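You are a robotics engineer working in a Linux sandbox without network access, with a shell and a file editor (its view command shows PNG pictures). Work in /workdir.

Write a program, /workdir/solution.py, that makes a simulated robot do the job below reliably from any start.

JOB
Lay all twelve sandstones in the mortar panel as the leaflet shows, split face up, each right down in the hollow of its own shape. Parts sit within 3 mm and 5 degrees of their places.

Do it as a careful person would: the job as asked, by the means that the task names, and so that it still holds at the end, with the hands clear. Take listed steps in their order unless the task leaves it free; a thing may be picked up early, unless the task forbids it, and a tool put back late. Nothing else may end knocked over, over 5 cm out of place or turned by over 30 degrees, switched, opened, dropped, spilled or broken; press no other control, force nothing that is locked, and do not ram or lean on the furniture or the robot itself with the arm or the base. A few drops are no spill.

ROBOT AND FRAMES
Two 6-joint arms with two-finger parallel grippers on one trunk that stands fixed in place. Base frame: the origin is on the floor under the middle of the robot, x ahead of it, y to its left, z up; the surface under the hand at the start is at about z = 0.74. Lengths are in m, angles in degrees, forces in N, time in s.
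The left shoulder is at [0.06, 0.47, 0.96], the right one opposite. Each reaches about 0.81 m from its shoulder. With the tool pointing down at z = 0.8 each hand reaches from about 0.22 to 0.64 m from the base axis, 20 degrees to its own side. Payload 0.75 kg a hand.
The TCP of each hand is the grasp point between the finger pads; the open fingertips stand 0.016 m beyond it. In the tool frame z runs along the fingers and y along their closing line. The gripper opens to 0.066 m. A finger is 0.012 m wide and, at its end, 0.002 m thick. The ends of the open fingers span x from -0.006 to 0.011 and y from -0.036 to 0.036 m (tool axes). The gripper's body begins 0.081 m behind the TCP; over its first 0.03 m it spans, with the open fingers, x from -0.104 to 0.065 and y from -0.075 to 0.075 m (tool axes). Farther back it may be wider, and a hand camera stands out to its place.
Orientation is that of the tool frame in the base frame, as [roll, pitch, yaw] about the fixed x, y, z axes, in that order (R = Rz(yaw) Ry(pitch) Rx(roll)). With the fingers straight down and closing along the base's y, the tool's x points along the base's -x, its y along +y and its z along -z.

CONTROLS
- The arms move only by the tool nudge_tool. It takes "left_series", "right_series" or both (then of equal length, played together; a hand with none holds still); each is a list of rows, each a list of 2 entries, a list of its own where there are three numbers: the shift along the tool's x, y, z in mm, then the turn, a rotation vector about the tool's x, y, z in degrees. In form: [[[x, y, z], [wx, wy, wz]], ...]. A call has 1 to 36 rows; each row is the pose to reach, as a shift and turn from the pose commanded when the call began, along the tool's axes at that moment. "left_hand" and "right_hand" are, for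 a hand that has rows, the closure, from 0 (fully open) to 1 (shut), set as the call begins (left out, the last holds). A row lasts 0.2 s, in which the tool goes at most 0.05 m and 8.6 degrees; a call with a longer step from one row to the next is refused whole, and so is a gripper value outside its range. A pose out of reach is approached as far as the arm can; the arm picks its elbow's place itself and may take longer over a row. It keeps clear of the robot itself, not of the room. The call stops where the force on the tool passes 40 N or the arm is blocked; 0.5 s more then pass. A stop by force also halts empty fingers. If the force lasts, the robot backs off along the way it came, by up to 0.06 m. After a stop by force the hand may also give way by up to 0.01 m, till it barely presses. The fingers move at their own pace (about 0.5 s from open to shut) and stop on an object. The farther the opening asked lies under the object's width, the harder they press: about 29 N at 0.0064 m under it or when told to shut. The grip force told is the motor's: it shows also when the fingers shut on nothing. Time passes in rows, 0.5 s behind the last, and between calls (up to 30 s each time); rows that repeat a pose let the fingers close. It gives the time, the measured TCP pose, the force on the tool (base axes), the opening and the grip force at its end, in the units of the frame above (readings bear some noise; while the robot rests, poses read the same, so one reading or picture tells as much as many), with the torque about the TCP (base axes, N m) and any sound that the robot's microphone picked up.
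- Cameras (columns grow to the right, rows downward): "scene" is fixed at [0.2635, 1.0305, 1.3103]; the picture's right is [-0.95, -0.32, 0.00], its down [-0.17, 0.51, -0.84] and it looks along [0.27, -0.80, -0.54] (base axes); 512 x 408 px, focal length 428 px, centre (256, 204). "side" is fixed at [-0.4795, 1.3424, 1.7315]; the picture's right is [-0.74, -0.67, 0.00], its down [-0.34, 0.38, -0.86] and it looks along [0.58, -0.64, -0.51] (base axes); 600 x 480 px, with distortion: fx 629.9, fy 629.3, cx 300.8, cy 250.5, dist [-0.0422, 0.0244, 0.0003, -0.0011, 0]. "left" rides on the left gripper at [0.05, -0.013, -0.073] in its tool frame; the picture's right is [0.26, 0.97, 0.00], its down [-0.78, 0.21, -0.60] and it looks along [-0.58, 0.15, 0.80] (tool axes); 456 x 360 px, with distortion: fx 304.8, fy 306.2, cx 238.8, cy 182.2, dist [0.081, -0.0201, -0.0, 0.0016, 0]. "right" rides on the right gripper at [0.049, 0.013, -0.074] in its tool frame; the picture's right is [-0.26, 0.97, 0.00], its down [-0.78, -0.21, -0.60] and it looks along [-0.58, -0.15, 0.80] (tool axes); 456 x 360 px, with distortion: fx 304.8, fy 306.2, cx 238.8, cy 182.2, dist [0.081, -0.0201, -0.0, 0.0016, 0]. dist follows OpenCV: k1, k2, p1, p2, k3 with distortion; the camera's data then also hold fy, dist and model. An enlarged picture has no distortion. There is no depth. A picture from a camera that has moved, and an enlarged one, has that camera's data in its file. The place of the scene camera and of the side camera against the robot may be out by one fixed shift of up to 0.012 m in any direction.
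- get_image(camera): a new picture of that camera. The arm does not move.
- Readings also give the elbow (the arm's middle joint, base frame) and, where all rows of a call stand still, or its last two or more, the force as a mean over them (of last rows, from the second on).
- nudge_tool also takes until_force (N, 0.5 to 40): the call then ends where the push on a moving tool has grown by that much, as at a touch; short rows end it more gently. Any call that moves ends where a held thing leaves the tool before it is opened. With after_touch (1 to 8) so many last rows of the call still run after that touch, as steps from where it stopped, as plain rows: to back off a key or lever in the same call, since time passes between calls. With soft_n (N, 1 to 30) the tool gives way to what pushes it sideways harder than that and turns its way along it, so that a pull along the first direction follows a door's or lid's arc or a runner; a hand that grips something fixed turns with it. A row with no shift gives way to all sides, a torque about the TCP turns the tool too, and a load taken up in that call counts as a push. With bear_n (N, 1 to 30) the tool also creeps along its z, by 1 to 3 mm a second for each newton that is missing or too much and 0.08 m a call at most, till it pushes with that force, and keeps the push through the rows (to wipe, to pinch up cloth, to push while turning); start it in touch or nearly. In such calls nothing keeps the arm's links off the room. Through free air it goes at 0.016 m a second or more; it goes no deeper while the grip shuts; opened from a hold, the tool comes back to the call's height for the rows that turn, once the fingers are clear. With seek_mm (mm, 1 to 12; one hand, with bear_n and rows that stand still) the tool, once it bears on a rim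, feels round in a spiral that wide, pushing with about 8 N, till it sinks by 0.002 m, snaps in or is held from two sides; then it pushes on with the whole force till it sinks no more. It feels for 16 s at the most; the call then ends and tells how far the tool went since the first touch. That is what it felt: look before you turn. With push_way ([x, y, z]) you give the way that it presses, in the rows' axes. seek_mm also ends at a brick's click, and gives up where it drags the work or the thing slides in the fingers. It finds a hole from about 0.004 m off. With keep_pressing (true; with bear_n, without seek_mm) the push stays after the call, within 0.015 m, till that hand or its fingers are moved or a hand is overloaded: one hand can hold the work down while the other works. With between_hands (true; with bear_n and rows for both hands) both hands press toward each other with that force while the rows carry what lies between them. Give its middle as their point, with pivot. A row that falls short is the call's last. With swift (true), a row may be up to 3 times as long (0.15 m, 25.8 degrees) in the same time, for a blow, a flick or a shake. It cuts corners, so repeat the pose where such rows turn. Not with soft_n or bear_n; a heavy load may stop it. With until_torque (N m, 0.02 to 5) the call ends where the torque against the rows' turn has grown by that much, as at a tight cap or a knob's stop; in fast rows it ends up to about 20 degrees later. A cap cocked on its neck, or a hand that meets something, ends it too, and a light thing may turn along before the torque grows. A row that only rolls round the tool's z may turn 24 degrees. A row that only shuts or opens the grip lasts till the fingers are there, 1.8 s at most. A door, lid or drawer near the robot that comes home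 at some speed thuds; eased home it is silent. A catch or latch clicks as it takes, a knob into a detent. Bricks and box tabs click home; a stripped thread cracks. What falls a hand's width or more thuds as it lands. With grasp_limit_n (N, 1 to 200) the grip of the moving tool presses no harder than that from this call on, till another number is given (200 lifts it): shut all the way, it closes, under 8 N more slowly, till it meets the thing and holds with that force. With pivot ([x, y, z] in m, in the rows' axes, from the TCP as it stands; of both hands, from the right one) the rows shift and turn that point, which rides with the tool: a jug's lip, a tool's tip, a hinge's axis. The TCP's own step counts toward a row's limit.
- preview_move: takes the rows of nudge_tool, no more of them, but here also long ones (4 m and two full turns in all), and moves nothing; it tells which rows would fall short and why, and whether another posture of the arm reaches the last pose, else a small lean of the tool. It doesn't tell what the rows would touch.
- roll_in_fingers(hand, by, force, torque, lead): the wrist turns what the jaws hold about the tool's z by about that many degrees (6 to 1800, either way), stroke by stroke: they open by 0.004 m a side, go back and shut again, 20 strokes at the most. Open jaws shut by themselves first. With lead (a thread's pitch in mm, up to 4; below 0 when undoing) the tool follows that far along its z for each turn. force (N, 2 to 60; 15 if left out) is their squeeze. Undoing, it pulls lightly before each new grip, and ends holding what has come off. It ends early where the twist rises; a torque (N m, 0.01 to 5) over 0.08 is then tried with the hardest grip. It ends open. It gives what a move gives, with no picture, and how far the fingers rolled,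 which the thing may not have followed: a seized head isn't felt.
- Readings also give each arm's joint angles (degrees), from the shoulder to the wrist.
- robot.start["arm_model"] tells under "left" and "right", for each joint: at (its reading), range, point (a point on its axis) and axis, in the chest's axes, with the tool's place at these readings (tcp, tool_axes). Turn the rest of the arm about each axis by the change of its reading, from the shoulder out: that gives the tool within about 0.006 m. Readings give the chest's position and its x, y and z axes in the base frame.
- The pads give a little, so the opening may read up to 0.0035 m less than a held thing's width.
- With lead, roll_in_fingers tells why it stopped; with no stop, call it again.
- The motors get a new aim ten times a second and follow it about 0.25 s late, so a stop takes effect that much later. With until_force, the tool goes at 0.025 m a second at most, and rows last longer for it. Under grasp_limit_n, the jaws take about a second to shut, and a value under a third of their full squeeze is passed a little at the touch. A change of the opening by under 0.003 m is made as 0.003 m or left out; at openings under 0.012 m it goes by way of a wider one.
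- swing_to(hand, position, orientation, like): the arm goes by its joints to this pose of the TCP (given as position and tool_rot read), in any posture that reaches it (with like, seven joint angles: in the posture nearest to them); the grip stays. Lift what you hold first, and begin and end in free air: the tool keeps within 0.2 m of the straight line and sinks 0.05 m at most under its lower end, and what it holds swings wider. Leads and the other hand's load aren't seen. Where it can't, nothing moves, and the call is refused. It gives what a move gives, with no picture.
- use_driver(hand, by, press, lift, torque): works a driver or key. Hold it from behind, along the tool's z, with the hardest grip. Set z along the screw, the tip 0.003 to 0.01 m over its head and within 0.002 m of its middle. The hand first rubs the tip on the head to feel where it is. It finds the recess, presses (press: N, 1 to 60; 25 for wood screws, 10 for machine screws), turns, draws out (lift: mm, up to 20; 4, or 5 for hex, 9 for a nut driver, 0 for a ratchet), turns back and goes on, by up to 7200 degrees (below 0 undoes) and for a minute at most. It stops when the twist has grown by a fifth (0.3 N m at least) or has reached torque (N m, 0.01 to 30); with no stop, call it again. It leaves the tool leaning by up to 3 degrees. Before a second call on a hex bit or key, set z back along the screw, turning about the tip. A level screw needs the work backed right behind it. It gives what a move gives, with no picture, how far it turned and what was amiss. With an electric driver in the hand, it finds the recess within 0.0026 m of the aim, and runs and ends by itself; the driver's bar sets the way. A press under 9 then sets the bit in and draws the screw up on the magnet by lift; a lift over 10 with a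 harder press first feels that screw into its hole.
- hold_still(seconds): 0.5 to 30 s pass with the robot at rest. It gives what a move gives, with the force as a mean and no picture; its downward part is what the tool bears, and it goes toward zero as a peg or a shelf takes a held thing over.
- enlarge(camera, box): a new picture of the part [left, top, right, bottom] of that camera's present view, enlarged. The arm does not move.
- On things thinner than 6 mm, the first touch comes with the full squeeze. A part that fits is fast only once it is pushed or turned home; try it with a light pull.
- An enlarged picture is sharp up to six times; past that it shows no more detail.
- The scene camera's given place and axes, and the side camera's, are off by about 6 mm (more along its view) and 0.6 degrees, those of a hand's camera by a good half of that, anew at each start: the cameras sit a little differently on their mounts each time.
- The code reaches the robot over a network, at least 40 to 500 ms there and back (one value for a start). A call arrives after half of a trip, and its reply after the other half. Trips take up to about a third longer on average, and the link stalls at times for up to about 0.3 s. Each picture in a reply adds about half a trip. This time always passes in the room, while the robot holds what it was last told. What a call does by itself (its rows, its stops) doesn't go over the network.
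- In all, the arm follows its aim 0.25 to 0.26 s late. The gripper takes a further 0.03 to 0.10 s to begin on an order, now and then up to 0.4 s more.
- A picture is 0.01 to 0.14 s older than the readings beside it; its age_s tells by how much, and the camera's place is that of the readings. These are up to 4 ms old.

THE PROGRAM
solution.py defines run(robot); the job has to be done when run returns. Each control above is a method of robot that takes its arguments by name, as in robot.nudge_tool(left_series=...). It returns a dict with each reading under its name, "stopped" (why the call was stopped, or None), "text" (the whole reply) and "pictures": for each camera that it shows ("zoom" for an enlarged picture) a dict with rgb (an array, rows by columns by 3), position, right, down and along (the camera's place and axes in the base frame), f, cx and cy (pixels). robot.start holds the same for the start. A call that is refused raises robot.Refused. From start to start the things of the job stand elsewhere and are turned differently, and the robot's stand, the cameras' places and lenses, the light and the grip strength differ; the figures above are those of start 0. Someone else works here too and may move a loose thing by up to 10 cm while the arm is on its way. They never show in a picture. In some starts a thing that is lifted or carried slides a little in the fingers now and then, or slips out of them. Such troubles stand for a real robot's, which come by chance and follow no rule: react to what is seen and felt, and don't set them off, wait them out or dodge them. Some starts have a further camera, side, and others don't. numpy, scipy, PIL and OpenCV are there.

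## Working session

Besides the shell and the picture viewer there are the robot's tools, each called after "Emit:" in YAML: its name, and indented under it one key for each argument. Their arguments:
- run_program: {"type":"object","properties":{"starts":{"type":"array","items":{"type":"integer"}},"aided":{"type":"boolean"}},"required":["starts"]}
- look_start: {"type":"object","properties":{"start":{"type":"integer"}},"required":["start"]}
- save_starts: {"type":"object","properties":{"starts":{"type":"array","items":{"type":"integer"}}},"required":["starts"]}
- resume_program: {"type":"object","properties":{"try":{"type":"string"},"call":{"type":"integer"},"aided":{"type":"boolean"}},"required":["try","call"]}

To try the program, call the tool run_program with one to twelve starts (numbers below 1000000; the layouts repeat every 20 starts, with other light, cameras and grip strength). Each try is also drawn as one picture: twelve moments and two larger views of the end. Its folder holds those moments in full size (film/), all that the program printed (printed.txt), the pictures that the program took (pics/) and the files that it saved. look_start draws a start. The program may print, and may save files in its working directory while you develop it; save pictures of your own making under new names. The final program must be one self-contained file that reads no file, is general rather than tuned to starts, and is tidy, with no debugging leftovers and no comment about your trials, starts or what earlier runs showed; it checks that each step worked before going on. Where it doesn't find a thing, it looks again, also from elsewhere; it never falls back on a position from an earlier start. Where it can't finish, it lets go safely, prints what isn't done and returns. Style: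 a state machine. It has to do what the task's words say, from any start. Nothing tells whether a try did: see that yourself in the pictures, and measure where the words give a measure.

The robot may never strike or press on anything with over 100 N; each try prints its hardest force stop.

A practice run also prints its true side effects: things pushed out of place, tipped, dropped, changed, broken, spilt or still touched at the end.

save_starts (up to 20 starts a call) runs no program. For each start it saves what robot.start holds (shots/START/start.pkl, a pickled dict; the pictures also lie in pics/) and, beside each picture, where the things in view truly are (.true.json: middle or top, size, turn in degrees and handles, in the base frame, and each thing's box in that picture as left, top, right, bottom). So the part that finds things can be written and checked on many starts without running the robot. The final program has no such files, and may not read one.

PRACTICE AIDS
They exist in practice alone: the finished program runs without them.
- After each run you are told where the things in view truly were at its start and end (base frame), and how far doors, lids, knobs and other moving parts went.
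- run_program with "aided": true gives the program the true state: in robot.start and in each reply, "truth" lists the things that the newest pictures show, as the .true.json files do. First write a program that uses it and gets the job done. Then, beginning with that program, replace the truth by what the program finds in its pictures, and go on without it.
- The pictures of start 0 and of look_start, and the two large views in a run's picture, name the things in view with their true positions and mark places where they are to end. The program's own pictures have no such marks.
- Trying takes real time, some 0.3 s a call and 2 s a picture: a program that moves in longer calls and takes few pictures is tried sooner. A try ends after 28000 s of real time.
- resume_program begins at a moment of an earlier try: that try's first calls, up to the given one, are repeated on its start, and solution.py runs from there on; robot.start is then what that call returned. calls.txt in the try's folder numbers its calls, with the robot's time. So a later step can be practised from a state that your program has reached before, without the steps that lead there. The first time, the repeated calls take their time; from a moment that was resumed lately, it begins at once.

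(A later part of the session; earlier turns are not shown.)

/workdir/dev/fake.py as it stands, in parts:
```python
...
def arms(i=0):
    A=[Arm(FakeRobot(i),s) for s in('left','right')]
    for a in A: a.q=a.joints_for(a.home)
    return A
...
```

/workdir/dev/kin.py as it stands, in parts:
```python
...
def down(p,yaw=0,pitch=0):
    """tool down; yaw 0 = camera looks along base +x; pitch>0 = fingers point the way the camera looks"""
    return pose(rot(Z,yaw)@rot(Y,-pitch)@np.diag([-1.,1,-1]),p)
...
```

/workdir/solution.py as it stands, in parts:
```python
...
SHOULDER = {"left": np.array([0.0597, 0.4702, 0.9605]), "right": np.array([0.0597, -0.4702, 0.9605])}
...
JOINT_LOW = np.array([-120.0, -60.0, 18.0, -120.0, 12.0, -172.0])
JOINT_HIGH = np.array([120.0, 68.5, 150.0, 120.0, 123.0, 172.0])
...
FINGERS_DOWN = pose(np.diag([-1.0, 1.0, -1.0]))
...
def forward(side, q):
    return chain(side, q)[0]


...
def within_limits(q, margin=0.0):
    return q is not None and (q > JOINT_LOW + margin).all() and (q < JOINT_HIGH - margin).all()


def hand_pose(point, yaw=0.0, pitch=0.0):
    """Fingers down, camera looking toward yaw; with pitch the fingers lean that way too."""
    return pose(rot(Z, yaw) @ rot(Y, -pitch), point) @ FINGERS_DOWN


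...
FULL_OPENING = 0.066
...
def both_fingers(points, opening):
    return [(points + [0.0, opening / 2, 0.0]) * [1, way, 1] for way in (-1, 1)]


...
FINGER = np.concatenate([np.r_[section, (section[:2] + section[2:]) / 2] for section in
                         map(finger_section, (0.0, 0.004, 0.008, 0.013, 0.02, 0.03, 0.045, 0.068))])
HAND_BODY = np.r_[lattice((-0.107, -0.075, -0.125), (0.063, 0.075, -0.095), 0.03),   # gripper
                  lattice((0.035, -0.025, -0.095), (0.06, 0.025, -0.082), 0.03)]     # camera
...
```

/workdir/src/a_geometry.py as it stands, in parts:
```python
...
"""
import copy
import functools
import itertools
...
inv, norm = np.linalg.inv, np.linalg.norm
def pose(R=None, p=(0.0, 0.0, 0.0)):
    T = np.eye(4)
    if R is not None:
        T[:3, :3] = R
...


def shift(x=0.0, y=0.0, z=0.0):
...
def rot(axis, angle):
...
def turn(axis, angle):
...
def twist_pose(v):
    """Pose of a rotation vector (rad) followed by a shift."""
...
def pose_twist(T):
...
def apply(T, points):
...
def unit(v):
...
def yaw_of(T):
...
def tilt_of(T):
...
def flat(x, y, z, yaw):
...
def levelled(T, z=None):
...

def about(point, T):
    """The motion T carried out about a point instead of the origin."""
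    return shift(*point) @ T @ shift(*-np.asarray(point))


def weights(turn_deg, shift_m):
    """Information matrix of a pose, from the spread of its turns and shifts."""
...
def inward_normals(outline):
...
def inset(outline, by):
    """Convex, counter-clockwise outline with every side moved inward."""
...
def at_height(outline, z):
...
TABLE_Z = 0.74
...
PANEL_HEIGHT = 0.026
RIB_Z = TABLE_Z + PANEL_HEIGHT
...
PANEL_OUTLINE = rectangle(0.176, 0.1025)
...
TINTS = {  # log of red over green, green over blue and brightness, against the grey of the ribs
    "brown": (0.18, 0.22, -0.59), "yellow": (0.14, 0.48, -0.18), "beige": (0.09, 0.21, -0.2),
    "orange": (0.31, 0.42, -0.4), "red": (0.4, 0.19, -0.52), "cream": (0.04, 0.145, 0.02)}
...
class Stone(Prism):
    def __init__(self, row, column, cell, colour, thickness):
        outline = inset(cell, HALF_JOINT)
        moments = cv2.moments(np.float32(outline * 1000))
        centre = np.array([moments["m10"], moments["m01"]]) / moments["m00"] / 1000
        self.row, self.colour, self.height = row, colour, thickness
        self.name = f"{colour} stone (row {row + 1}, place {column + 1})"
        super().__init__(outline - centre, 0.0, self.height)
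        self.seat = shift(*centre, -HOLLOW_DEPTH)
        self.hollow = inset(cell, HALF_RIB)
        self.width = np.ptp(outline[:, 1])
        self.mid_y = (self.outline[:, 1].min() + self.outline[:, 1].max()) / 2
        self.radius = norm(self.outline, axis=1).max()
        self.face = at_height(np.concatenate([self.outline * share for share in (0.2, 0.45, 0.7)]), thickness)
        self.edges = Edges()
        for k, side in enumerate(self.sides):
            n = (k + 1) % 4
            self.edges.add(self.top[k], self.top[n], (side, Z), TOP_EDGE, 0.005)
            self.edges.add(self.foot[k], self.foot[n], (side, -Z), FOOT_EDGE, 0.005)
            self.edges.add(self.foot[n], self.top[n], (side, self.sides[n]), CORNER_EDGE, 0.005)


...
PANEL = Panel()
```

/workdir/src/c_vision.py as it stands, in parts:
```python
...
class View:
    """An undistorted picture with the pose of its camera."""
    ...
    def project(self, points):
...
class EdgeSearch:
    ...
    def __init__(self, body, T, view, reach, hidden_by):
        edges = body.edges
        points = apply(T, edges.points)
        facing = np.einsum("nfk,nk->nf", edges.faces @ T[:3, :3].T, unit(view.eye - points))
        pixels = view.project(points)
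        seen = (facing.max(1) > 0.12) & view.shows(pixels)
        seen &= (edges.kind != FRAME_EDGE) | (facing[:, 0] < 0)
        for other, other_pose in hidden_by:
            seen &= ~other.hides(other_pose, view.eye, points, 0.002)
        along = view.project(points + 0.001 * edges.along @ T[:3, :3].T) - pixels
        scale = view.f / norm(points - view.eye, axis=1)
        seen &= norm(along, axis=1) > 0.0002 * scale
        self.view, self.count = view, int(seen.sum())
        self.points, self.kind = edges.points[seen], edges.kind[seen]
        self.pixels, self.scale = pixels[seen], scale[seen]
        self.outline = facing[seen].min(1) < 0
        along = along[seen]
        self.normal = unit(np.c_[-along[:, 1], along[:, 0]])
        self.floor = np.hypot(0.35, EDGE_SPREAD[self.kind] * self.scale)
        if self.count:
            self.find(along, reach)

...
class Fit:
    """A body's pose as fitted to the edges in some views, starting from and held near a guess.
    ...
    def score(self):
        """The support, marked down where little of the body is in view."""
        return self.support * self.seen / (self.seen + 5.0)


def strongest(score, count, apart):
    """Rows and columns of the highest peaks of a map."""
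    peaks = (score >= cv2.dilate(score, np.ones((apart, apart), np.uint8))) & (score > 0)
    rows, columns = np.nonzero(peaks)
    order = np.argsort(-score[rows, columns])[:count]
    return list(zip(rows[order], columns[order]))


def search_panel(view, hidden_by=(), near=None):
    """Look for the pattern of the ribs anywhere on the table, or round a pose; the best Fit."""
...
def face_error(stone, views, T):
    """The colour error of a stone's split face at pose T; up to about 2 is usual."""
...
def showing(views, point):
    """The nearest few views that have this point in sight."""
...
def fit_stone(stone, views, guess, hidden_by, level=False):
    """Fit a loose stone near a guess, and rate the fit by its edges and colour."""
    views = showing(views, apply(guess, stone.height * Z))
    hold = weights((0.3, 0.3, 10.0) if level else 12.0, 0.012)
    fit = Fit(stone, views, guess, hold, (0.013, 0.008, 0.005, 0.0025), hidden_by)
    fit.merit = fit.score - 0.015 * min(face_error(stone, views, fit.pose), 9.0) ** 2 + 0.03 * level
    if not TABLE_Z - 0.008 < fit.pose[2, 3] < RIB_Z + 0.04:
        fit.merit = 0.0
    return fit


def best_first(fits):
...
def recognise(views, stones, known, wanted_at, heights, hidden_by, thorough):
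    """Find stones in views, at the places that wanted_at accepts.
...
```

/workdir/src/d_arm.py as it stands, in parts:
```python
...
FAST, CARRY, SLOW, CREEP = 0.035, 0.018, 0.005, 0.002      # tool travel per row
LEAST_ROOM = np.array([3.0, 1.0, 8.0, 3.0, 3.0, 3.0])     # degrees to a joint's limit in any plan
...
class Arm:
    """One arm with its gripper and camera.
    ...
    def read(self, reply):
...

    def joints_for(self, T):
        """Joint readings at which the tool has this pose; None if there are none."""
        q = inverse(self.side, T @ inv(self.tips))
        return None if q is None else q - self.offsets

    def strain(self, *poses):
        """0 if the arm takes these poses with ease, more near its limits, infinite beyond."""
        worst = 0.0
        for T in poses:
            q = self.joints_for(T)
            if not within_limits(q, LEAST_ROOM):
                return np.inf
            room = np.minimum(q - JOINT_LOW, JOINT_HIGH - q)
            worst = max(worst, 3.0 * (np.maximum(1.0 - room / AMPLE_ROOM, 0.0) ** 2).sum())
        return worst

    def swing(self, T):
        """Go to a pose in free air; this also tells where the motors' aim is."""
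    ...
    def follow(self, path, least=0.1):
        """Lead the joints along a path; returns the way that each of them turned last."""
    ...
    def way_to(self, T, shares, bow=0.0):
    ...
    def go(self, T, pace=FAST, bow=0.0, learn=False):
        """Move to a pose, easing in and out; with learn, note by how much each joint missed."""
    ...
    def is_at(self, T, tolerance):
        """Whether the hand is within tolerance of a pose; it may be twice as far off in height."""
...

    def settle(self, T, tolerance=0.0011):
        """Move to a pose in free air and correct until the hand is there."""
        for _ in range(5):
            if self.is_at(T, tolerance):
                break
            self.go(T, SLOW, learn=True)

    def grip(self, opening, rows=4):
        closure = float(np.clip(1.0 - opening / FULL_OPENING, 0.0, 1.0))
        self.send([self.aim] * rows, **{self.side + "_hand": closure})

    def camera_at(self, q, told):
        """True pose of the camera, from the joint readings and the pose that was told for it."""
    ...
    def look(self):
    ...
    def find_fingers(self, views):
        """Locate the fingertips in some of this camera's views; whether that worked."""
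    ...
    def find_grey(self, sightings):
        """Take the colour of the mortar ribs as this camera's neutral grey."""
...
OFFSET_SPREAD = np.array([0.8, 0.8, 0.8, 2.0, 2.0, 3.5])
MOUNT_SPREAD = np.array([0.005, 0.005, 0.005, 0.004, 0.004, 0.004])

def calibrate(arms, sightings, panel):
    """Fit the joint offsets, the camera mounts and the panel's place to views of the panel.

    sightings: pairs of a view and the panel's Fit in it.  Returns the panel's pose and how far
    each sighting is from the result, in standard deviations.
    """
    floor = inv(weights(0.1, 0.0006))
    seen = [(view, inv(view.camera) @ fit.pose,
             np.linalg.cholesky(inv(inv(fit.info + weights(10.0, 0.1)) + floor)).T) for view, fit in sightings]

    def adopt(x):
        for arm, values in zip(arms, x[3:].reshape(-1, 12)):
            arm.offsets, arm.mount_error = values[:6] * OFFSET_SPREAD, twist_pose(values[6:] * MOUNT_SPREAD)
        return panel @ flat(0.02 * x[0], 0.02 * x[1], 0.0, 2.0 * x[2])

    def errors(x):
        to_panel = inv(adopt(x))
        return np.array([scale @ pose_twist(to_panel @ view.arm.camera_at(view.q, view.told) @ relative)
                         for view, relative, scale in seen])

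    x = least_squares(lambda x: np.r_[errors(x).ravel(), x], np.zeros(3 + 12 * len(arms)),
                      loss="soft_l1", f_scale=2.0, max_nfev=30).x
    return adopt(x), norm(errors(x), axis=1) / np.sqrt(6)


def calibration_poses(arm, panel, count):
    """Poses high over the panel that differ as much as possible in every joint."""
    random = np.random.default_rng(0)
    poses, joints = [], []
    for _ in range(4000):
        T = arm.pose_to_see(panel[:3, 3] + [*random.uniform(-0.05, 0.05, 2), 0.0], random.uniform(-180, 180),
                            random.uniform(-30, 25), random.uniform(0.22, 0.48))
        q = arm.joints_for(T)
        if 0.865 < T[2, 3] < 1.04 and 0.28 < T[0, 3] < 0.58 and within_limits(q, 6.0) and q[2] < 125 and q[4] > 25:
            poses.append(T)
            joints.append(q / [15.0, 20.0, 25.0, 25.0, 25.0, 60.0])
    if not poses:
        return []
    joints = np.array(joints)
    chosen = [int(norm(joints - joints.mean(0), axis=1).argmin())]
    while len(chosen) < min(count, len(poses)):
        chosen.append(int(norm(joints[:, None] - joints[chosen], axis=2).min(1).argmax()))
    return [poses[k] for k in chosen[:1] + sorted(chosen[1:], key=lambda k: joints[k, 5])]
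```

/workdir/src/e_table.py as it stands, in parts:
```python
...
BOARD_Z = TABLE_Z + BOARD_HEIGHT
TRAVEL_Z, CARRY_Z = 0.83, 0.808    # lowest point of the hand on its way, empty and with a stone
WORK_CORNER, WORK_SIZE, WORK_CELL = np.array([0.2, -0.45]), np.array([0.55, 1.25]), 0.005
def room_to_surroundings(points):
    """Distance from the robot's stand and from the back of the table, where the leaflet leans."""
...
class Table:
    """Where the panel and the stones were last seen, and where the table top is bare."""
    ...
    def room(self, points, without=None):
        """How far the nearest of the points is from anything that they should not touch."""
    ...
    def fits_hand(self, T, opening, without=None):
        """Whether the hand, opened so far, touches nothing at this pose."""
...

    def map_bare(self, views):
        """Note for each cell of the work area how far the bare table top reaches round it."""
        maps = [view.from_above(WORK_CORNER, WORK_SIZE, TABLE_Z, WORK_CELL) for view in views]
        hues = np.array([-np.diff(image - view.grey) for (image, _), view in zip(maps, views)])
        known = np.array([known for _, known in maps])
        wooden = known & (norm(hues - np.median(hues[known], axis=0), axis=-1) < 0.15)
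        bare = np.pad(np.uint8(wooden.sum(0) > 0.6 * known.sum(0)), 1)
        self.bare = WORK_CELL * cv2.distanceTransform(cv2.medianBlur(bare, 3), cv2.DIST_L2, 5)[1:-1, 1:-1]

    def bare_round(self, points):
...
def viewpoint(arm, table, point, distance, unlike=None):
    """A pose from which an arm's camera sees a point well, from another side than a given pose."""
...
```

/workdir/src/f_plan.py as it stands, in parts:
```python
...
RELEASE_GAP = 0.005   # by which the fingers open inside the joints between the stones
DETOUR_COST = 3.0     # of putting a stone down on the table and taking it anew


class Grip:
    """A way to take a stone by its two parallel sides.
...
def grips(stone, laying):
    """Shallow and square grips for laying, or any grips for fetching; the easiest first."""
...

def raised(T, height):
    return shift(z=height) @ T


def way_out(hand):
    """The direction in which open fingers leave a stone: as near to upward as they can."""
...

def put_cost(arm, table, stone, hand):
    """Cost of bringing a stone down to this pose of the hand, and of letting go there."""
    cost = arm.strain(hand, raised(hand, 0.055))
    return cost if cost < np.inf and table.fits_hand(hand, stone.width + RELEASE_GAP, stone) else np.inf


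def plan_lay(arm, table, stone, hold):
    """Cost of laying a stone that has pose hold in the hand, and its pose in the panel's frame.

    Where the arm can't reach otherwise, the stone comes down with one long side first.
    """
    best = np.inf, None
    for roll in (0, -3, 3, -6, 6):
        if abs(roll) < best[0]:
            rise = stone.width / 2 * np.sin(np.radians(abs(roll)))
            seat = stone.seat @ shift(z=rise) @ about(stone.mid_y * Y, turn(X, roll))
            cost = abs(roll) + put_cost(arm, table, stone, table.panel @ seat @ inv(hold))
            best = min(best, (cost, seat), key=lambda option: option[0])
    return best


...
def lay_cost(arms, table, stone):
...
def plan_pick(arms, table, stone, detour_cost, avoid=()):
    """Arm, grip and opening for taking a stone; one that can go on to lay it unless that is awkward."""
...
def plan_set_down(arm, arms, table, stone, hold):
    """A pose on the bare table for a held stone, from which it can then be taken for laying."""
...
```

```bash
cd /workdir; python - <<'E'
p='src/c_vision.py';s=open(p).read()
s=s.replace("""        self.points, self.kind = edges.points[seen], edges.kind[seen]
""","""        self.points, self.kind = edges.points[seen], edges.kind[seen]
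        self.lengthwise = abs(edges.along[seen, 0]) > 0.7
""")
s=s.replace("""        self.outline = facing[seen].min(1) < 0
""","")
s=s.replace("""        return self.support * self.seen / (self.seen + 5.0)
""",'''        return self.support * self.seen / (self.seen + 5.0)

    @property
    def weakest(self):
        """The support of the lengthwise edges or that of the others, whichever is less."""
        if self.seen < 8:
            return 0.0
        lengthwise = np.concatenate([search.lengthwise for search in self.searches])
        parts = self.supports[lengthwise], self.supports[~lengthwise]
        return min((part.mean() for part in parts if len(part) >= 8), default=self.support)
''')
s=s.replace("fit.merit = fit.score - 0.015 * min(face_error(stone, views, fit.pose), 9.0) ** 2 + 0.03 * level","fit.merit = fit.score - 0.015 * min(face_error(stone, views, fit.pose), 9.0) ** 2 + 0.03 * (tilt_of(fit.pose) < 2.0)")
open(p,'w').write(s)

p='src/a_geometry.py';s=open(p).read()
s=s.replace("import copy\n","import collections\nimport copy\n")
s=s.replace("""        self.radius = norm(self.outline, axis=1).max()
""","""        self.radius = norm(self.outline, axis=1).max()
        self.mass = 2300.0 * moments["m00"] * 1e-6 * thickness
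""")
open(p,'w').write(s)

p='src/e_table.py';s=open(p).read()
s=s.replace('''    def map_bare(self''','''    def could_lie_at(self, point):
        """Whether the middle of a loose stone's underside could be at this point."""
        x, y, z = abs(apply(inv(self.panel), point) - [0.0, 0.0, -PANEL_HEIGHT])
        in_frame = z < PANEL_HEIGHT - 0.006 and -0.025 < max([x, y] - PANEL_OUTLINE[2]) < 0.01
        in_stone = any(norm(apply(self.panel, stone.seat[:3, 3]) - point) < 0.022 for stone in self.laid)
        return room_to_surroundings(point[None]) > -0.02 and not in_frame and not in_stone

    def note(self, stone, T):
        """A loose stone has been seen at pose T, so no other lies there."""
        self.loose = {other: U for other, U in self.loose.items() if norm(U[:3, 3] - T[:3, 3]) > 0.03}
        self.loose[stone] = levelled(T) if tilt_of(T) < 3.5 else T

    def is_seated(self, stone, T):
        """Whether a stone at pose T is right down in its hollow."""
        error = inv(self.panel @ stone.seat) @ T
        return (norm(error[:2, 3]) < 0.0028 and abs(error[2, 3]) < 0.003
                and tilt_of(error) < 3.5 and abs(yaw_of(error)) < 4.0)

    def map_bare(self''')
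open(p,'w').write(s)

p='src/f_plan.py';s=open(p).read()
s+='''def plan_pull(arms, table, stones, home):
    """A short shift of the panel from its first place that eases the laying of these stones."""
    rim = at_height(np.concatenate([np.linspace(a, b, 12) for a, b in
                                    zip(PANEL_OUTLINE, np.roll(PANEL_OUTLINE, -1, 0))]), -0.005)
    best, plan = sum(min(lay_cost(arms, table, stone), 20.0) for stone in stones) - 2.0, None
    for way in range(0, 360, 20):
        moved = copy.copy(table)
        moved.panel = pose(table.panel[:3, :3], home[:3, 3] + PULL_LIMIT * rot(Z, way) @ X)
        points = apply(moved.panel, rim)
        ahead = points[PANEL.distance(table.panel, points) > 0.02]
        if (len(ahead) == 0 or table.bare_round(ahead).min() > 0.0) and all(
                stone.distance(T, points).min() > 0.005 for stone, T in table.loose.items()):
            cost = sum(min(lay_cost(arms, moved, stone), 20.0) for stone in stones)
            if cost < best:
                best, plan = cost, moved.panel[:3, 3] - table.panel[:3, 3]
    return plan


def plan_hook(arms, table, way):
    """Arm and hand pose for drawing the panel along by a corner of an empty hollow."""
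    local, heading = table.panel[:2, :2].T @ way[:2], np.degrees(np.arctan2(way[1], way[0]))
    options = []
    for stone in (stone for stone in STONES if stone not in table.laid):
        walls = -inward_normals(stone.hollow)
        for k, corner in enumerate(inset(stone.hollow, 0.01)):
            if np.linalg.solve(np.c_[walls[k], walls[k - 1]], local).min() > -0.15 and corner @ local > 0.02:
                aside = abs(corner[0] * local[1] - corner[1] * local[0])
                for arm, (flip, pitch) in itertools.product(arms, ((0, 10), (180, -10))):
                    hand = hand_pose(apply(table.panel, [*corner, -0.01]), heading + flip, pitch)
                    if table.fits_hand(raised(hand, 0.013), 0.0):
                        strain = arm.strain(hand, raised(hand, 0.07), shift(*0.08 * way) @ hand)
                        options.append((aside / 0.01 + strain, arm, hand))
    cost, arm, hand = min(options, key=lambda option: option[0], default=(np.inf, None, None))
    return (arm, hand) if cost < np.inf else None


'''
s=s.replace("""DETOUR_COST = 3.0     # of putting a stone down on the table and taking it anew
""","""DETOUR_COST = 3.0     # of putting a stone down on the table and taking it anew
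PULL_COST = 7.0       # laying that is more awkward than this calls for drawing the panel nearer
PULL_LIMIT = 0.036    # by no more than this
""")
open(p,'w').write(s)
E
cat > src/g_job.py <<'E'
# ---------------------------------------------------------------------------------------------
# The job
# ---------------------------------------------------------------------------------------------

PATIENCE = 90         # states that may be spent on one stone
HOVER = 0.032         # height of a stone over its seat while it is aligned
FEEL = np.array([[0, 0], [0, 0], [2, 0], [-2, 0], [0, 2], [0, -2]]) / 1000   # tried in turn at a rim


def survey_points(sweep):
    """Points to look at for each arm, in a zigzag over the work area; each sweep is a little offset."""
    x, y = [(0.0, 0.0), (0.03, 0.1), (-0.04, 0.05), (0.04, -0.05)][sweep % 4]
    points = [np.array([ahead + x, aside + y, RIB_Z]) for k, aside in enumerate(np.arange(-0.3, 0.71, 0.2))
              for ahead in (0.38, 0.6)[::1 if k % 2 else -1]]
    return {"left": [p for p in points if p[1] > 0.02], "right": [p for p in points if p[1] <= 0.02]}


class Job:
    """The state machine.  Each state is a method that does one step and returns the next state."""

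    def __init__(self, robot):
        self.robot, self.table = robot, Table()
        self.arms = [Arm(robot, side) for side in ("left", "right")]
        self.arm = self.arms[0]       # the arm that is out; the other waits at its home
        self.stone = None             # the stone whose turn it is
        self.hold = None              # its pose in the hand, while it is held
        self.lost_at = None           # where it was when it went missing
        self.goal = None              # pose of the hand at which it sits in its hollow
        self.panel_home = None
        self.clues = []               # fits of things that may be stones and weren't seen from near
        self.failed_grips, self.abandoned, self.confirmed = [], [], []
        self.count = collections.Counter()

    def run(self):
        state = self.start
        while state is not None:
            note('--', state.__name__, STONES.index(self.stone) if self.stone else '', self.arm.side, 't=%.0f' % self.arm.reply['t']) #dbg
            if self.tally("states") > PATIENCE and state not in (self.set_down, self.recover):
                state = self.abandon
            try:
                state = state()
            except (Interrupted, self.robot.Refused) as trouble:
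                note('!! trouble', repr(trouble)) #dbg
                self.trouble = trouble
                state = self.recover if self.tally("troubles") < 12 else None
        self.report()

    def tally(self, what):
        """Count one more of something for the present stone."""
        self.count[what, self.stone] += 1
        return self.count[what, self.stone]

    def report(self):
        missing = [stone.name for stone in STONES if stone not in self.table.laid]
        print("Not laid: " + ", ".join(missing) if missing else "All twelve stones are laid.")

    # -- moving and looking ---------------------------------------------------------------------

    def extent(self):
        """Points of the hand and of what it holds, in the hand's frame."""
        held = [] if self.hold is None else [apply(self.hold, self.stone.corners)]
        return np.concatenate([HAND_BODY, *both_fingers(FINGER, self.arm.opening), *held])

    def travel(self, T):
        """Rise to a safe height, cross over and come down to a pose of the hand."""
        arm, extent = self.arm, self.extent()
        floor, pace = (TRAVEL_Z, FAST) if self.hold is None else (CARRY_Z, CARRY)
        rise, fall = (max(floor - apply(U, extent)[:, 2].min(), 0.0) for U in (arm.hand, T))
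        if rise > 0.005:
            arm.go(raised(arm.hand, rise), CARRY)
        for bow in (0.0, 0.04, 0.08, 0.14):
            way = arm.way_to(raised(T, fall), np.linspace(0.0, 1.0, 21), bow)[2:-2]
            swept = np.concatenate([apply(arm.hand_at(q), extent) for q in way])
            if room_to_surroundings(swept) > 0.0 and swept[:, 2].min() > floor - 0.008:
                break
        if bow: note('   bow', bow, '%.3f %.3f' % (room_to_surroundings(swept), swept[:, 2].min())) #dbg
        arm.go(raised(T, fall), pace, bow)
        if fall > 0.002:
            arm.go(T, CARRY)

    def use(self, arm):
        """Make this the arm that is out."""
        if arm is not self.arm:
            self.travel(self.arm.home)
            self.arm = arm
        return arm

    def nearest_arm(self, point):
        return min(self.arms, key=lambda arm: norm(SHOULDER[arm.side] - point))

    def views_of(self, points, distance):
        """A view of each point by the arm that is out, each from another side than the last."""
        views, T = [], None
        for point in points:
            T = viewpoint(self.arm, self.table, point, distance, unlike=T)
            if T is not None:
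                self.travel(T)
                views.append(self.arm.look())
        return views

    def panel_in(self, view):
        """The panel's pose as a near view shows it; None if the panel isn't where it was."""
        hidden_by = self.table.stones() + ([] if self.hold is None else [(self.stone, view.hand @ self.hold)])
        hold = weights((0.3, 0.3, 0.7), (0.003, 0.003, 0.001))
        fit = Fit(PANEL, [view], self.table.panel, hold, (0.006, 0.004, 0.002), hidden_by)
        note('   panel %.2f %.2f %d' % (fit.support, fit.weakest, fit.seen), mm(inv(self.table.panel) @ fit.pose)); shot('panel', fit) #dbg
        if fit.seen < 20:
            return self.table.panel
        return fit.pose if fit.weakest > 0.35 else None

    def register(self, views):
        """Update the panel's pose from near views and make them agree with it; whether it was there."""
        poses = [self.panel_in(view) for view in views]
        if not poses or any(T is None for T in poses):
            return False
        mean = np.mean([pose_twist(inv(self.table.panel) @ T) for T in poses], axis=0)
        self.table.panel = levelled(self.table.panel @ twist_pose(mean), RIB_Z)
        for view, T in zip(views, poses):
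            view.camera = self.table.panel @ inv(T) @ view.camera
        return True

    def take_stock(self, views, stones, centre, radius, heights, thorough=False):
        """Note where the views show any of these stones within a circle."""
        table = self.table

        def wanted_at(point):
            return norm(point[:2] - centre[:2]) < radius and table.could_lie_at(point)

        known = [(stone, T) for stone, T in table.loose.items() if stone in stones]
        laid = [(stone, table.panel @ stone.seat) for stone in table.laid]
        found, places = recognise(views, stones, known, wanted_at, heights, laid, thorough)
        self.clues = [clue for clue in self.clues if not wanted_at(clue.pose[:3, 3])]
        if thorough:
            table.loose = {stone: T for stone, T in table.loose.items() if not wanted_at(T[:3, 3])}
        else:
            self.clues += [fit for fit in places if fit.merit > 0.35]
        for stone, fit in found.items():
            table.note(stone, fit.pose)
            note('   found', STONES.index(stone), '%.2f' % fit.merit, fit.pose[:3, 3] * 1000, 'yaw %.0f tilt %.0f' % (yaw_of(fit.pose), tilt_of(fit.pose))); thorough and shot('found', fit) #dbg

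    def examine(self, point):
        """Look at a place from near, and note what stone lies there."""
        views = self.views_of([point + 0.015 * Z] * 2, 0.19)
        if PANEL.distance(self.table.panel, point[None])[0] < 0.02:
            self.register(views)
        stones = [stone for stone in STONES if stone not in self.table.laid]
        self.take_stock(views, stones, point, 0.04, [max(point[2], TABLE_Z) + 0.025], thorough=True)

    def holding(self):
        return self.hold is not None and self.arm.opening > 0.02

    def measure_hold(self, view, guesses=()):
        """Find the held stone's pose in the hand; whether the view showed it."""
        def best(guesses):
            hold = weights((3.0, 6.0, 3.0), (0.006, 0.002, 0.003))
            fits = [Fit(self.stone, [view], view.hand @ guess, hold, (0.008, 0.005, 0.003, 0.002)) for guess in guesses]
            return max(fits, key=lambda fit: fit.score + fit.weakest)

        fit = best([self.hold, *guesses])
        if fit.weakest < 0.6:
            fit = best([self.hold, *guesses] + [turn(Y, angle) @ self.hold @ shift(x, 0.0, z) for angle in range(-60, 61, 15)
                                                for x in (-0.012, 0.0, 0.012) for z in (0.0, -0.006)])
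        note('   hold %.2f %.2f %d col %.1f' % (fit.support, fit.weakest, fit.seen, face_error(self.stone, [view], fit.pose)), mm(inv(view.hand @ self.hold) @ fit.pose), 'open %.1f' % (1000 * (self.arm.opening - self.stone.width))); shot('hold', fit) #dbg
        if fit.support > 0.5:
            self.hold = inv(view.hand) @ fit.pose
        return fit.support > 0.5

    def let_go(self, opening):
        """Open the fingers so far, note the stone where it then lies and draw the hand out."""
        arm = self.arm
        self.table.note(self.stone, arm.hand @ self.hold)
        self.hold, arm.load = None, 0.0
        arm.grip(opening)
        self.back_out()

    def back_out(self):
        arm = self.arm
        arm.go(shift(*0.025 * way_out(arm.hand)) @ arm.hand, SLOW)
        arm.grip(FULL_OPENING)

    # -- states: getting to know the table --------------------------------------------------------

    def start(self):
        for arm in self.arms:
            arm.swing(arm.home)
        return self.find_panel

    def find_panel(self):
        """Find the panel roughly: with the fixed cameras, else with a hand's camera from above."""
        def views():
            for camera in ("scene", "side"):
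                if camera in self.robot.start["pictures"]:
                    yield View(self.robot.get_image(camera=camera)["pictures"][camera])
            for y in (0.15, 0.35, -0.05):
                yield from self.views_of([np.array([0.48, y, RIB_Z])], 0.36)

        self.travel(self.arm.home)
        laid = [(stone, stone.seat) for stone in self.table.laid]
        for view in views():
            fit = search_panel(view, laid)
            note('   panel search', fit and (fit.support, fit.seen, fit.pose[:3, 3])) #dbg
            if fit is not None and fit.support > 0.42 and fit.seen > 100:
                self.table.panel = levelled(fit.pose, RIB_Z)
                return self.calibrate if self.panel_home is None else self.locate_panel
        return self.find_panel if self.tally("panel searches") < 3 else self.finish

    def calibrate(self):
        """View the panel in many postures to learn each arm's joint offsets and camera mount."""
        table, sightings = self.table, []
        for arm in reversed(self.arms):
            self.use(arm)
            for T in calibration_poses(arm, table.panel, 9):
                self.travel(T)
                view = arm.look()
                fit = search_panel(view, near=table.panel)
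                if fit is not None and fit.support > 0.45:
                    sightings.append((view, fit))
        table.panel, sightings = calibrate(self.arms, sightings, table.panel)
        for arm in self.arms:
            own = [(view, fit) for view, fit in sightings if view.arm is arm]
            if len(own) < 5 or not arm.find_fingers([view for view, _ in own]):
                return self.find_panel if self.tally("calibrations") < 3 else self.finish
            arm.find_grey(own)
            note('   ', arm.side, len(own), arm.tips[:3, 3] * 1000, arm.offsets, mm(arm.mount_error)) #dbg
        self.panel_home = table.panel
        note('   panel at', table.panel[:3, 3] * 1000, yaw_of(table.panel)) #dbg
        return self.survey

    def locate_panel(self):
        """Find the panel exactly after it has been moved."""
        table = self.table
        if self.hold is None:
            self.use(self.nearest_arm(table.panel[:3, 3]))
        laid = [(stone, stone.seat) for stone in table.laid]
        for view in self.views_of([table.panel[:3, 3]] * 2, 0.3):
            fit = search_panel(view, laid, near=table.panel)
            note('   panel search', fit and (fit.support, fit.weakest, fit.seen, mm(inv(table.panel) @ fit.pose))) #dbg
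            if fit is not None and fit.weakest > 0.45 and fit.seen > 60:
                table.panel = levelled(fit.pose, RIB_Z)
                return self.choose if self.hold is None else self.carry
        return self.find_panel

    def survey(self):
        """Look over the whole work area for the stones and for bare table."""
        points, views = survey_points(self.count["surveys"]), []
        self.count["surveys"] += 1
        for arm in sorted(self.arms, key=lambda arm: arm is not self.arm):
            self.use(arm)
            views += self.views_of(points[arm.side], 0.33)
        self.table.map_bare(views)
        shot_map(self.table) #dbg
        stones = [stone for stone in STONES if stone not in self.table.laid]
        self.take_stock(views, stones, WORK_CORNER + WORK_SIZE / 2, 0.75, [BOARD_Z + 0.023])
        return self.choose

    def choose(self):
        """Take the next stone in the leaflet's order."""
        todo = [stone for stone in STONES if stone not in self.table.laid + self.abandoned]
        if not todo:
            return self.check_all
        if self.stone is not todo[0]:
            self.stone, self.failed_grips, self.lost_at = todo[0], [], None
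        if self.count["pulls"] < 3 and any(lay_cost(self.arms, self.table, stone) > PULL_COST for stone in todo):
            return self.pull_panel
        return self.inspect if self.stone in self.table.loose else self.search

    def pull_panel(self):
        """Draw the panel a little nearer, with the shut fingers in a corner of a hollow."""
        table = self.table
        self.count["pulls"] += 1
        hard = [stone for stone in STONES if stone not in table.laid and lay_cost(self.arms, table, stone) > 1.0]
        move = plan_pull(self.arms, table, hard, self.panel_home)
        hook = None if move is None or norm(move) < 0.008 else plan_hook(self.arms, table, unit(move))
        note('   pull', move, hook and hook[1][:3, 3]) #dbg
        if hook is None:
            return self.choose
        arm, hand, way = self.use(hook[0]), hook[1], unit(move)
        self.travel(raised(hand, 0.03))
        if self.panel_in(arm.look()) is None:
            return self.locate_panel
        arm.grip(0.0)
        arm.settle(raised(hand, 0.018), 0.002)
        arm.go(hand, SLOW)
        distance, gone = norm(move) + 0.006, 0.0
        for aim in np.arange(0.012, distance + 0.045, 0.006):
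            if gone > distance - 0.003 or aim - gone > 0.045:
                break
            arm.go(shift(*aim * way - 0.35 * (aim - gone) * Z) @ hand, SLOW)
            gone = (arm.hand[:3, 3] - hand[:3, 3]) @ way
            note('   pulled %.0f %.1f' % (aim * 1000, gone * 1000), (arm.hand[:3, 3] - hand[:3, 3]) * 1000, arm.reply[arm.side + '_contact_force']) #dbg
        arm.go(shift(*(gone - 0.005) * way) @ hand, SLOW)
        self.back_out()
        table.panel = shift(*max(gone - 0.006, 0.0) * way) @ table.panel
        return self.locate_panel

    # -- states: finding and taking a stone -------------------------------------------------------

    def inspect(self):
        """Look from near at where the stone was last seen."""
        table, stone = self.table, self.stone
        point, plan = table.loose[stone][:3, 3], plan_pick(self.arms, table, stone, DETOUR_COST)
        self.use(plan[0] if plan else self.nearest_arm(point))
        self.examine(point)
        if stone not in table.loose:
            self.lost_at = point
            return self.search
        return self.check if table.is_seated(stone, table.loose[stone]) else self.pick

    def search(self):
        """Look for a missing stone: round its last place, at likely things, then everywhere."""
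        table, stone = self.table, self.stone
        clues = best_first(clue for clue in self.clues
                           if norm(np.subtract(TINTS[clue.body.colour], TINTS[stone.colour])[:2]) < 0.1)
        clues.sort(key=lambda clue: (clue.body.colour != stone.colour, clue.merit > 0.68))
        if self.lost_at is not None:
            point, self.lost_at = self.lost_at, None
            self.use(self.nearest_arm(point))
            stones = [other for other in STONES if other not in table.laid and
                      (other not in table.loose or norm(table.loose[other][:3, 3] - point) < 0.18)]
            self.take_stock(self.views_of([point] * 3, 0.3), stones, point, 0.18, [BOARD_Z + 0.02, RIB_Z + 0.03])
        elif clues and self.tally("clues") % 6:
            self.clues.remove(clues[0])
            self.use(self.nearest_arm(clues[0].pose[:3, 3]))
            self.examine(clues[0].pose[:3, 3])
            if stone in table.loose:
                return self.pick
        else:
            return self.survey if self.tally("surveys") < 4 else self.abandon
        return self.inspect if stone in table.loose else self.search

    def pick(self):
        """Take the stone, after a last look at it from between the open fingers."""
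        table, stone = self.table, self.stone
        detour_cost = DETOUR_COST * (1 + self.count["set down", stone])
        plan = plan_pick(self.arms, table, stone, detour_cost, self.failed_grips)
        if plan is None:
            return self.abandon
        arm, grip, opening = self.use(plan[0]), *plan[1:]
        note('   grip', arm.side, desc(grip), 'cost %.1f' % grip.cost, 'lay' if grip in grips(stone, True) else 'fetch', opening, arm.joints_for(table.loose[stone] @ grip.hand)) #dbg
        place = table.loose[stone]
        back = shift(*(grip.depth + 0.012) * way_out(place @ grip.hand))
        self.travel(back @ place @ grip.hand)
        view = arm.look()
        fit = Fit(stone, [view], place, weights((1.0, 1.0, 3.0), (0.005, 0.005, 0.002)), (0.009, 0.005, 0.003, 0.002))
        note('   pre %.2f %.2f %d col %.1f' % (fit.support, fit.weakest, fit.seen, face_error(stone, [view], fit.pose)), mm(inv(place) @ fit.pose)); shot('pre', fit) #dbg
        if fit.weakest < 0.45 or face_error(stone, [view], fit.pose) > 3.5:
            self.failed_grips.append(grip)
            return self.inspect
        table.note(stone, fit.pose)
        place = table.loose[stone]
        hand = place @ grip.hand
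        if opening < FULL_OPENING:
            arm.grip(opening)
        arm.settle(back @ hand, 0.0015)
        arm.go(hand, SLOW, learn=True)
        arm.settle(hand, 0.0018, tries=2)
        note('   down', mm(inv(place) @ arm.hand @ inv(grip.hand)), arm.reply[arm.side + '_contact_force']) #dbg
        if arm.hand[2, 3] - hand[2, 3] < 0.004:
            self.hold = inv(arm.hand) @ place
            arm.grip(0.0)
            note('   shut %.1f' % (1000 * (arm.opening - stone.width)), mm(inv(place) @ arm.hand @ inv(grip.hand))) #dbg
        if self.hold is None or not -0.005 < arm.opening - stone.width < 0.014:
            self.hold = None
            self.failed_grips.append(grip)
            arm.grip(opening)
            self.back_out()
            return self.inspect
        del table.loose[stone]
        arm.load = stone.mass
        self.failed_grips.append(grip)
        arm.go(shift(*0.03 * way_out(hand)) @ hand, SLOW)
        along, _, height = (inv(self.hold) @ inv(grip.hand))[:3, 3]
        askew, self.hold = self.hold, inv(shift(along, 0.0, height) @ grip.square)
        if not self.holding():
            return self.recover
        return self.carry if self.measure_hold(arm.look(), [askew]) else self.set_down

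    # -- states: laying it ------------------------------------------------------------------------

    def carry(self):
        """Bring the stone over its hollow, if it can be laid as it is held."""
        cost, seat = plan_lay(self.arm, self.table, self.stone, self.hold)
        note('   lay cost %.1f' % cost, mm(inv(self.hold) @ FINGERS_DOWN)) #dbg
        if cost > lay_cost(self.arms, self.table, self.stone) + DETOUR_COST * (1 + self.count["set down", self.stone]) or cost == np.inf:
            return self.set_down
        self.travel(raised(self.table.panel @ seat @ inv(self.hold), HOVER))
        return self.align

    def align(self):
        """Measure the held stone and the hollow in one picture, and aim accordingly."""
        arm, table, stone = self.arm, self.table, self.stone
        if not self.holding():
            return self.recover
        view = arm.look()
        if not self.measure_hold(view):
            return self.set_down
        panel = self.panel_in(view)
        if panel is None:
            return self.locate_panel
        cost, seat = plan_lay(arm, table, stone, self.hold, slack=True)
        if cost == np.inf:
            return self.set_down
        feel = FEEL[self.count["blocked", stone] % len(FEEL)]
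        self.goal = levelled(panel) @ shift(*feel) @ seat @ inv(self.hold)
        if not arm.is_at(raised(self.goal, HOVER), 0.007):
            arm.go(raised(self.goal, HOVER), SLOW)
            return self.align
        return self.insert

    def insert(self):
        """Lower the stone gently into its hollow, and let go if it went right down."""
        arm, stone = self.arm, self.stone
        arm.settle(raised(self.goal, 0.018))
        note('   over', mm(inv(self.goal @ self.hold) @ arm.hand @ self.hold)) #dbg
        arm.go(raised(self.goal, -0.003), CREEP)
        note('   in', mm(inv(self.goal @ self.hold) @ arm.hand @ self.hold), arm.reply[arm.side + '_contact_force']) #dbg
        if not self.holding():
            return self.recover
        if arm.hand[2, 3] - self.goal[2, 3] > 0.0045:
            arm.go(raised(self.goal, HOVER), SLOW)
            return self.align if self.tally("blocked") % len(FEEL) else self.set_down
        self.let_go(stone.width + RELEASE_GAP)
        return self.check

    def set_down(self):
        """Put the stone on the bare table, turned so that it can be taken for laying."""
        arm, table, stone = self.arm, self.table, self.stone
        if not self.holding():
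            return self.recover
        self.tally("set down")
        for _ in range(3):
            place = plan_set_down(arm, self.arms, table, stone, self.hold)
            note('   set down at', place is not None and (place[:3, 3], yaw_of(place), tilt_of(place))) #dbg
            if place is None:
                place = self.below()
                break
            self.travel(raised(place @ inv(self.hold), 0.025))
            if not self.holding():
                return self.recover
            before = self.hold
            self.measure_hold(arm.look())
            if abs(apply(inv(before) @ self.hold, stone.corners) - stone.corners).max() < 0.005:
                break
        arm.go(raised(place @ inv(self.hold), -0.003), SLOW)
        note('   put', mm(inv(place) @ arm.hand @ self.hold)) #dbg
        self.let_go(min(stone.width + 0.02, FULL_OPENING))
        table.note(stone, levelled(table.loose[stone], TABLE_Z))
        self.failed_grips = []
        return self.pick

    def below(self):
        """The held stone's pose once it has come straight down on whatever is under it."""
        place = self.arm.hand @ self.hold
        while self.table.room(apply(place, self.stone.corners)) > 0.001:
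            place = raised(place, -0.002)
        return place

    def check(self):
        """See from two sides that the stone is right down in its hollow."""
        table, stone = self.table, self.stone
        views = self.views_of([apply(table.panel @ stone.seat, 0.02 * Z)] * 2, 0.18)
        if not self.register(views):
            return self.locate_panel
        if not self.seen_seated(stone, views):
            return self.inspect if self.tally("doubts") < 6 else self.abandon
        del table.loose[stone]
        table.laid.append(stone)
        return self.choose

    def seen_seated(self, stone, views):
        seat = self.table.panel @ stone.seat
        fit = Fit(stone, views, seat, weights(4.0, 0.004), (0.006, 0.004, 0.002), self.table.stones(without=stone))
        note('   seat', STONES.index(stone), '%.2f %.2f %d col %.1f' % (fit.support, fit.weakest, fit.seen, face_error(stone, views, fit.pose)), mm(inv(seat) @ fit.pose)); shot('seat', fit) #dbg
        return fit.weakest > 0.4 and face_error(stone, views, fit.pose) < 3.5 and self.table.is_seated(stone, fit.pose)

    # -- states: ending, and troubles ---------------------------------------------------------------

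    def check_all(self):
        """Look over the finished panel; a stone that seems amiss is checked again from near."""
        table, self.stone = self.table, None
        self.use(self.nearest_arm(table.panel[:3, 3]))
        views = self.views_of(apply(table.panel, [[x, 0.0, 0.01] for x in (-0.09, -0.09, 0.09, 0.09)]), 0.25)
        if not self.register(views):
            return self.locate_panel
        for stone in [stone for stone in table.laid if stone not in self.confirmed]:
            self.confirmed.append(stone)
            if not self.seen_seated(stone, showing(views, apply(table.panel @ stone.seat, stone.height * Z))):
                table.laid.remove(stone)
                table.note(stone, table.panel @ stone.seat)
        return self.finish if len(table.laid + self.abandoned) == len(STONES) else self.choose

    def recover(self):
        """After a stop or a lost stone: get the hand into free air and take up the work again."""
        arm, table = self.arm, self.table
        if arm.aim is None:
            return self.start
        if self.hold is not None:
            arm.grip(0.0)
            if not self.holding():
                point = (arm.hand @ self.hold)[:3, 3]
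                note('!! lost the stone at', point) #dbg
                table.loose.pop(self.stone, None)
                self.hold, self.lost_at, arm.load = None, np.r_[point[:2], BOARD_Z], 0.0
        arm.lift_clear(TRAVEL_Z + 0.03)
        if self.hold is not None:
            table.loose.pop(self.stone, None)
            return self.carry if self.measure_hold(arm.look()) else self.set_down
        arm.grip(FULL_OPENING)
        if self.panel_home is None:
            return self.find_panel
        return self.survey if table.bare is None else self.choose

    def abandon(self):
        """Leave a stone that can't be laid, and go on with the others."""
        if self.stone is None:
            return self.finish()
        if self.holding():
            self.set_down()
        self.abandoned.append(self.stone)
        self.stone = None
        return self.choose

    def finish(self):
        self.travel(self.arm.home)
        return None


def run(robot):
    robot = start_logging(robot) #dbg
    Job(robot).run()
E
python - <<'E'
p='/workdir/src/d_arm.py';s=open(p).read()
s=s.replace('''    def joints_for(self, T):
        """Joint readings at which the tool has''','''    def hand_at(self, q):
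        return forward(self.side, q + self.offsets) @ self.tips

    def joints_for(self, T):
        """Joint readings at which the hand has''')
s=s.replace('''    def strain(self, *poses):
        """0 if the arm takes these poses with ease, more near its limits, infinite beyond."""''','''    def strain(self, *poses, slack=False):
        """0 if the arm takes these poses with ease, more near its limits, infinite beyond."""''')
s=s.replace("if not within_limits(q, LEAST_ROOM):","if not within_limits(q, 0.0 if slack else LEAST_ROOM):")
s=s.replace("def settle(self, T, tolerance=0.0011):","def settle(self, T, tolerance=0.0011, tries=5):").replace("""        for _ in range(5):
            if self.is_at""","""        for _ in range(tries):
            if self.is_at""")
s=s.replace('''    def grip(self, opening''','''    def lift_clear(self, height):
        """After a stop: raise the hand by its shoulder joint, and find the motors' aim again."""
        rise = max(height - self.hand[2, 3], 0.0)
        if self.strain(raised(self.hand, rise), slack=True) < np.inf:
            self.go(raised(self.hand, rise), CARRY)
        else:
            self.follow([self.q - [0.0, 100.0 * rise * share, 0.0, 0.0, 0.0, 0.0] for share in (0.25, 0.5, 0.75, 1.0)])
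        self.swing(self.hand_at(np.clip(self.q, JOINT_LOW, JOINT_HIGH)))

    def grip(self, opening''')
a=s.index("def calibrate(");b=s.index("def calibration_poses")
s=s[:a]+'''def calibrate(arms, sightings, panel):
    """Fit the joint offsets, the camera mounts and the panel's place to views of the panel.

    sightings: pairs of a view and the panel's Fit in it.  Returns the panel's pose and those
    sightings that agree with the result.
    """
    floor = inv(weights(0.1, 0.0006))
    seen = [(view, inv(view.camera) @ fit.pose,
             np.linalg.cholesky(inv(inv(fit.info + weights(10.0, 0.1)) + floor)).T) for view, fit in sightings]

    def adopt(x):
        for arm, values in zip(arms, x[3:].reshape(-1, 12)):
            arm.offsets, arm.mount_error = values[:6] * OFFSET_SPREAD, twist_pose(values[6:] * MOUNT_SPREAD)
        return panel @ flat(0.02 * x[0], 0.02 * x[1], 0.0, 2.0 * x[2])

    def errors(x):
        to_panel = inv(adopt(x))
        return np.reshape([scale @ pose_twist(to_panel @ view.arm.camera_at(view.q, view.told) @ relative)
                           for view, relative, scale in seen], (-1, 6))

    x, sightings = np.zeros(3 + 12 * len(arms)), list(sightings)
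    while seen:
        x = least_squares(lambda x: np.r_[errors(x).ravel(), x], x, loss="soft_l1", f_scale=2.0, max_nfev=30).x
        misfit = norm(errors(x), axis=1) / np.sqrt(6)
        note('   misfit', misfit) #dbg
        if misfit.max() < 2.0:
            break
        del seen[misfit.argmax()], sightings[misfit.argmax()]
    return adopt(x), sightings


'''+s[b:]
open(p,'w').write(s)
p='/workdir/src/f_plan.py';s=open(p).read()
s=s.replace('''def raised(T, height):
    return shift(z=height) @ T


''','')
s=s.replace('''def put_cost(arm, table, stone, hand):
    """Cost of bringing a stone down to this pose of the hand, and of letting go there."""
    cost = arm.strain(hand, raised(hand, 0.055))
    return cost if cost < np.inf and table.fits_hand(hand, stone.width + RELEASE_GAP, stone) else np.inf
''','''def put_cost(arm, table, stone, hand, slack=False):
    """Cost of bringing a stone down to this pose of the hand, and of letting go there.

    With slack, the margins that a plan keeps for errors of measurement may be used up.
    """
    cost = arm.strain(hand, raised(hand, 0.055), slack=slack)
    if cost < np.inf and table.fits_hand(raised(hand, 0.002 * slack), stone.width + RELEASE_GAP, stone):
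        return cost
    return np.inf
''')
s=s.replace("def plan_lay(arm, table, stone, hold):","def plan_lay(arm, table, stone, hold, slack=False):").replace("table.panel @ seat @ inv(hold))\n","table.panel @ seat @ inv(hold), slack)\n")
open(p,'w').write(s)
p='/workdir/src/a_geometry.py';s=open(p).read()
s=s.replace('''def about(point''','''def raised(T, height):
    return shift(z=height) @ T


def about(point''')
open(p,'w').write(s)
p='/workdir/src/g_job.py';s=open(p).read()
s=s.replace("cost, seat = plan_lay(self.arm, self.table, self.stone, self.hold)\n","cost, seat = plan_lay(self.arm, self.table, self.stone, self.hold, slack=True)\n")
s=s.replace("                self.trouble = trouble\n","")
open(p,'w').write(s)
E
cat > dev/dbg.py <<'E'
# development logging, appended to the program for practice runs
import os, pickle
np.set_printoptions(suppress=True, linewidth=200, precision=1)
_LOG = None; _N = [0, 0]
def note(*a):
    if _LOG: print(*a, file=_LOG, flush=True)
def mm(T): t = pose_twist(T); return np.r_[np.degrees(t[:3]), t[3:] * 1000]
def desc(g):
    e = Rotation.from_matrix((g.hand @ inv(g.square))[:3, :3]).as_euler('xyz', degrees=True); pit = np.degrees(np.arcsin(g.square[2, 0]))
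    return 'p%d a%d h%d' % (round(-pit), round(g.square[0, 3] * 1000), round(g.square[2, 3] * 1000)) + (' s%d r%d' % (round(e[2]), round(e[0])) if abs(e).max() > 1 else '')
def shot(tag, fit):
    if not _LOG: return
    o = 0
    for s in getattr(fit, 'searches', []):
        im = np.uint8(255 * (s.view.rgb[..., ::-1] / 255.) ** .7).copy()
        for u, w in zip(s.view.project(apply(fit.pose, s.points)), getattr(fit, 'supports', np.zeros(9999))[o:o + s.count]):
            if abs(u).max() < 1e4: cv2.circle(im, (int(u[0] * 16), int(u[1] * 16)), 14, (0, int(255 * min(1, w * 1.3)), int(255 * (1 - w))), -1, cv2.LINE_AA, 4)
        o += s.count; cv2.imwrite('dbg/%03d_%s_v%d.jpg' % (_N[1], tag, s.view.n), im); _N[1] += 1
def shot_map(table):
    if _LOG: cv2.imwrite('dbg/%03d_bare.jpg' % _N[1], np.uint8(np.clip(table.bare * 2500 + 60 * (table.bare > 0), 0, 255))); _N[1] += 1
class _Counted:
    def __init__(s, r): s.__dict__.update(r=r, start=r.start, Refused=r.Refused, n=0)
    def __getattr__(s, name):
        def call(**k):
            s.n += 1; r = getattr(s.r, name)(**k)
            if r.get('stopped'): note('!! stopped', r['stopped'][:200])
            snd = [(a, b) for a, b in r.items() if 'sound' in a or 'heard' in a]
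            if snd: note('!! sound', snd)
            return r
        return call
def start_logging(robot):
    global _LOG
    _LOG = open('notes.txt', 'w'); os.makedirs('dbg', exist_ok=True); rb = _Counted(robot); F = open('views.pkl', 'wb'); look = Arm.look
    def logged(self):
        v = look(self); v.n = _N[0]; _N[0] += 1; d = dict(v.__dict__); d['side'] = d.pop('arm').side; del d['log']
        d['rgb'] = cv2.imencode('.png', d['rgb'])[1]; d['clear'] = cv2.imencode('.png', d['clear'])[1]; d['call'] = rb.n
        pickle.dump(d, F); F.flush(); note('     v%d call %d' % (v.n, rb.n)); return v
    Arm.look = logged
    return rb
E
cat > dev/mk.sh <<'E'
#!/bin/bash
# mk.sh [probe.py]: practice build with logging;  mk.sh final: clean build
cd /workdir
if [ "$1" == final ]; then cat src/*.py | grep -v '#dbg$' | sed 's/ as trouble:/:/' > solution.py
else (cat src/*.py; cat dev/dbg.py; [ -n "$1" ] && cat $1) > solution.py; fi
python -c "import solution"
E
sed -i 's#^for _f in sorted(glob.glob(.*#for _f in sorted(glob.glob("/workdir/src/*.py"))+["/workdir/dev/dbg.py"]: exec(compile(open(_f).read(),_f,"exec"))#' dev/lib.py
dev/mk.sh; wc -l solution.py; python -m pyflakes solution.py 2>&1 | head; df -h /workdir | tail -1
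```

```text
1806 solution.py
python3.13: No module named pyflakes
/dev/vda        252G  2.6G   79G   4% /
```

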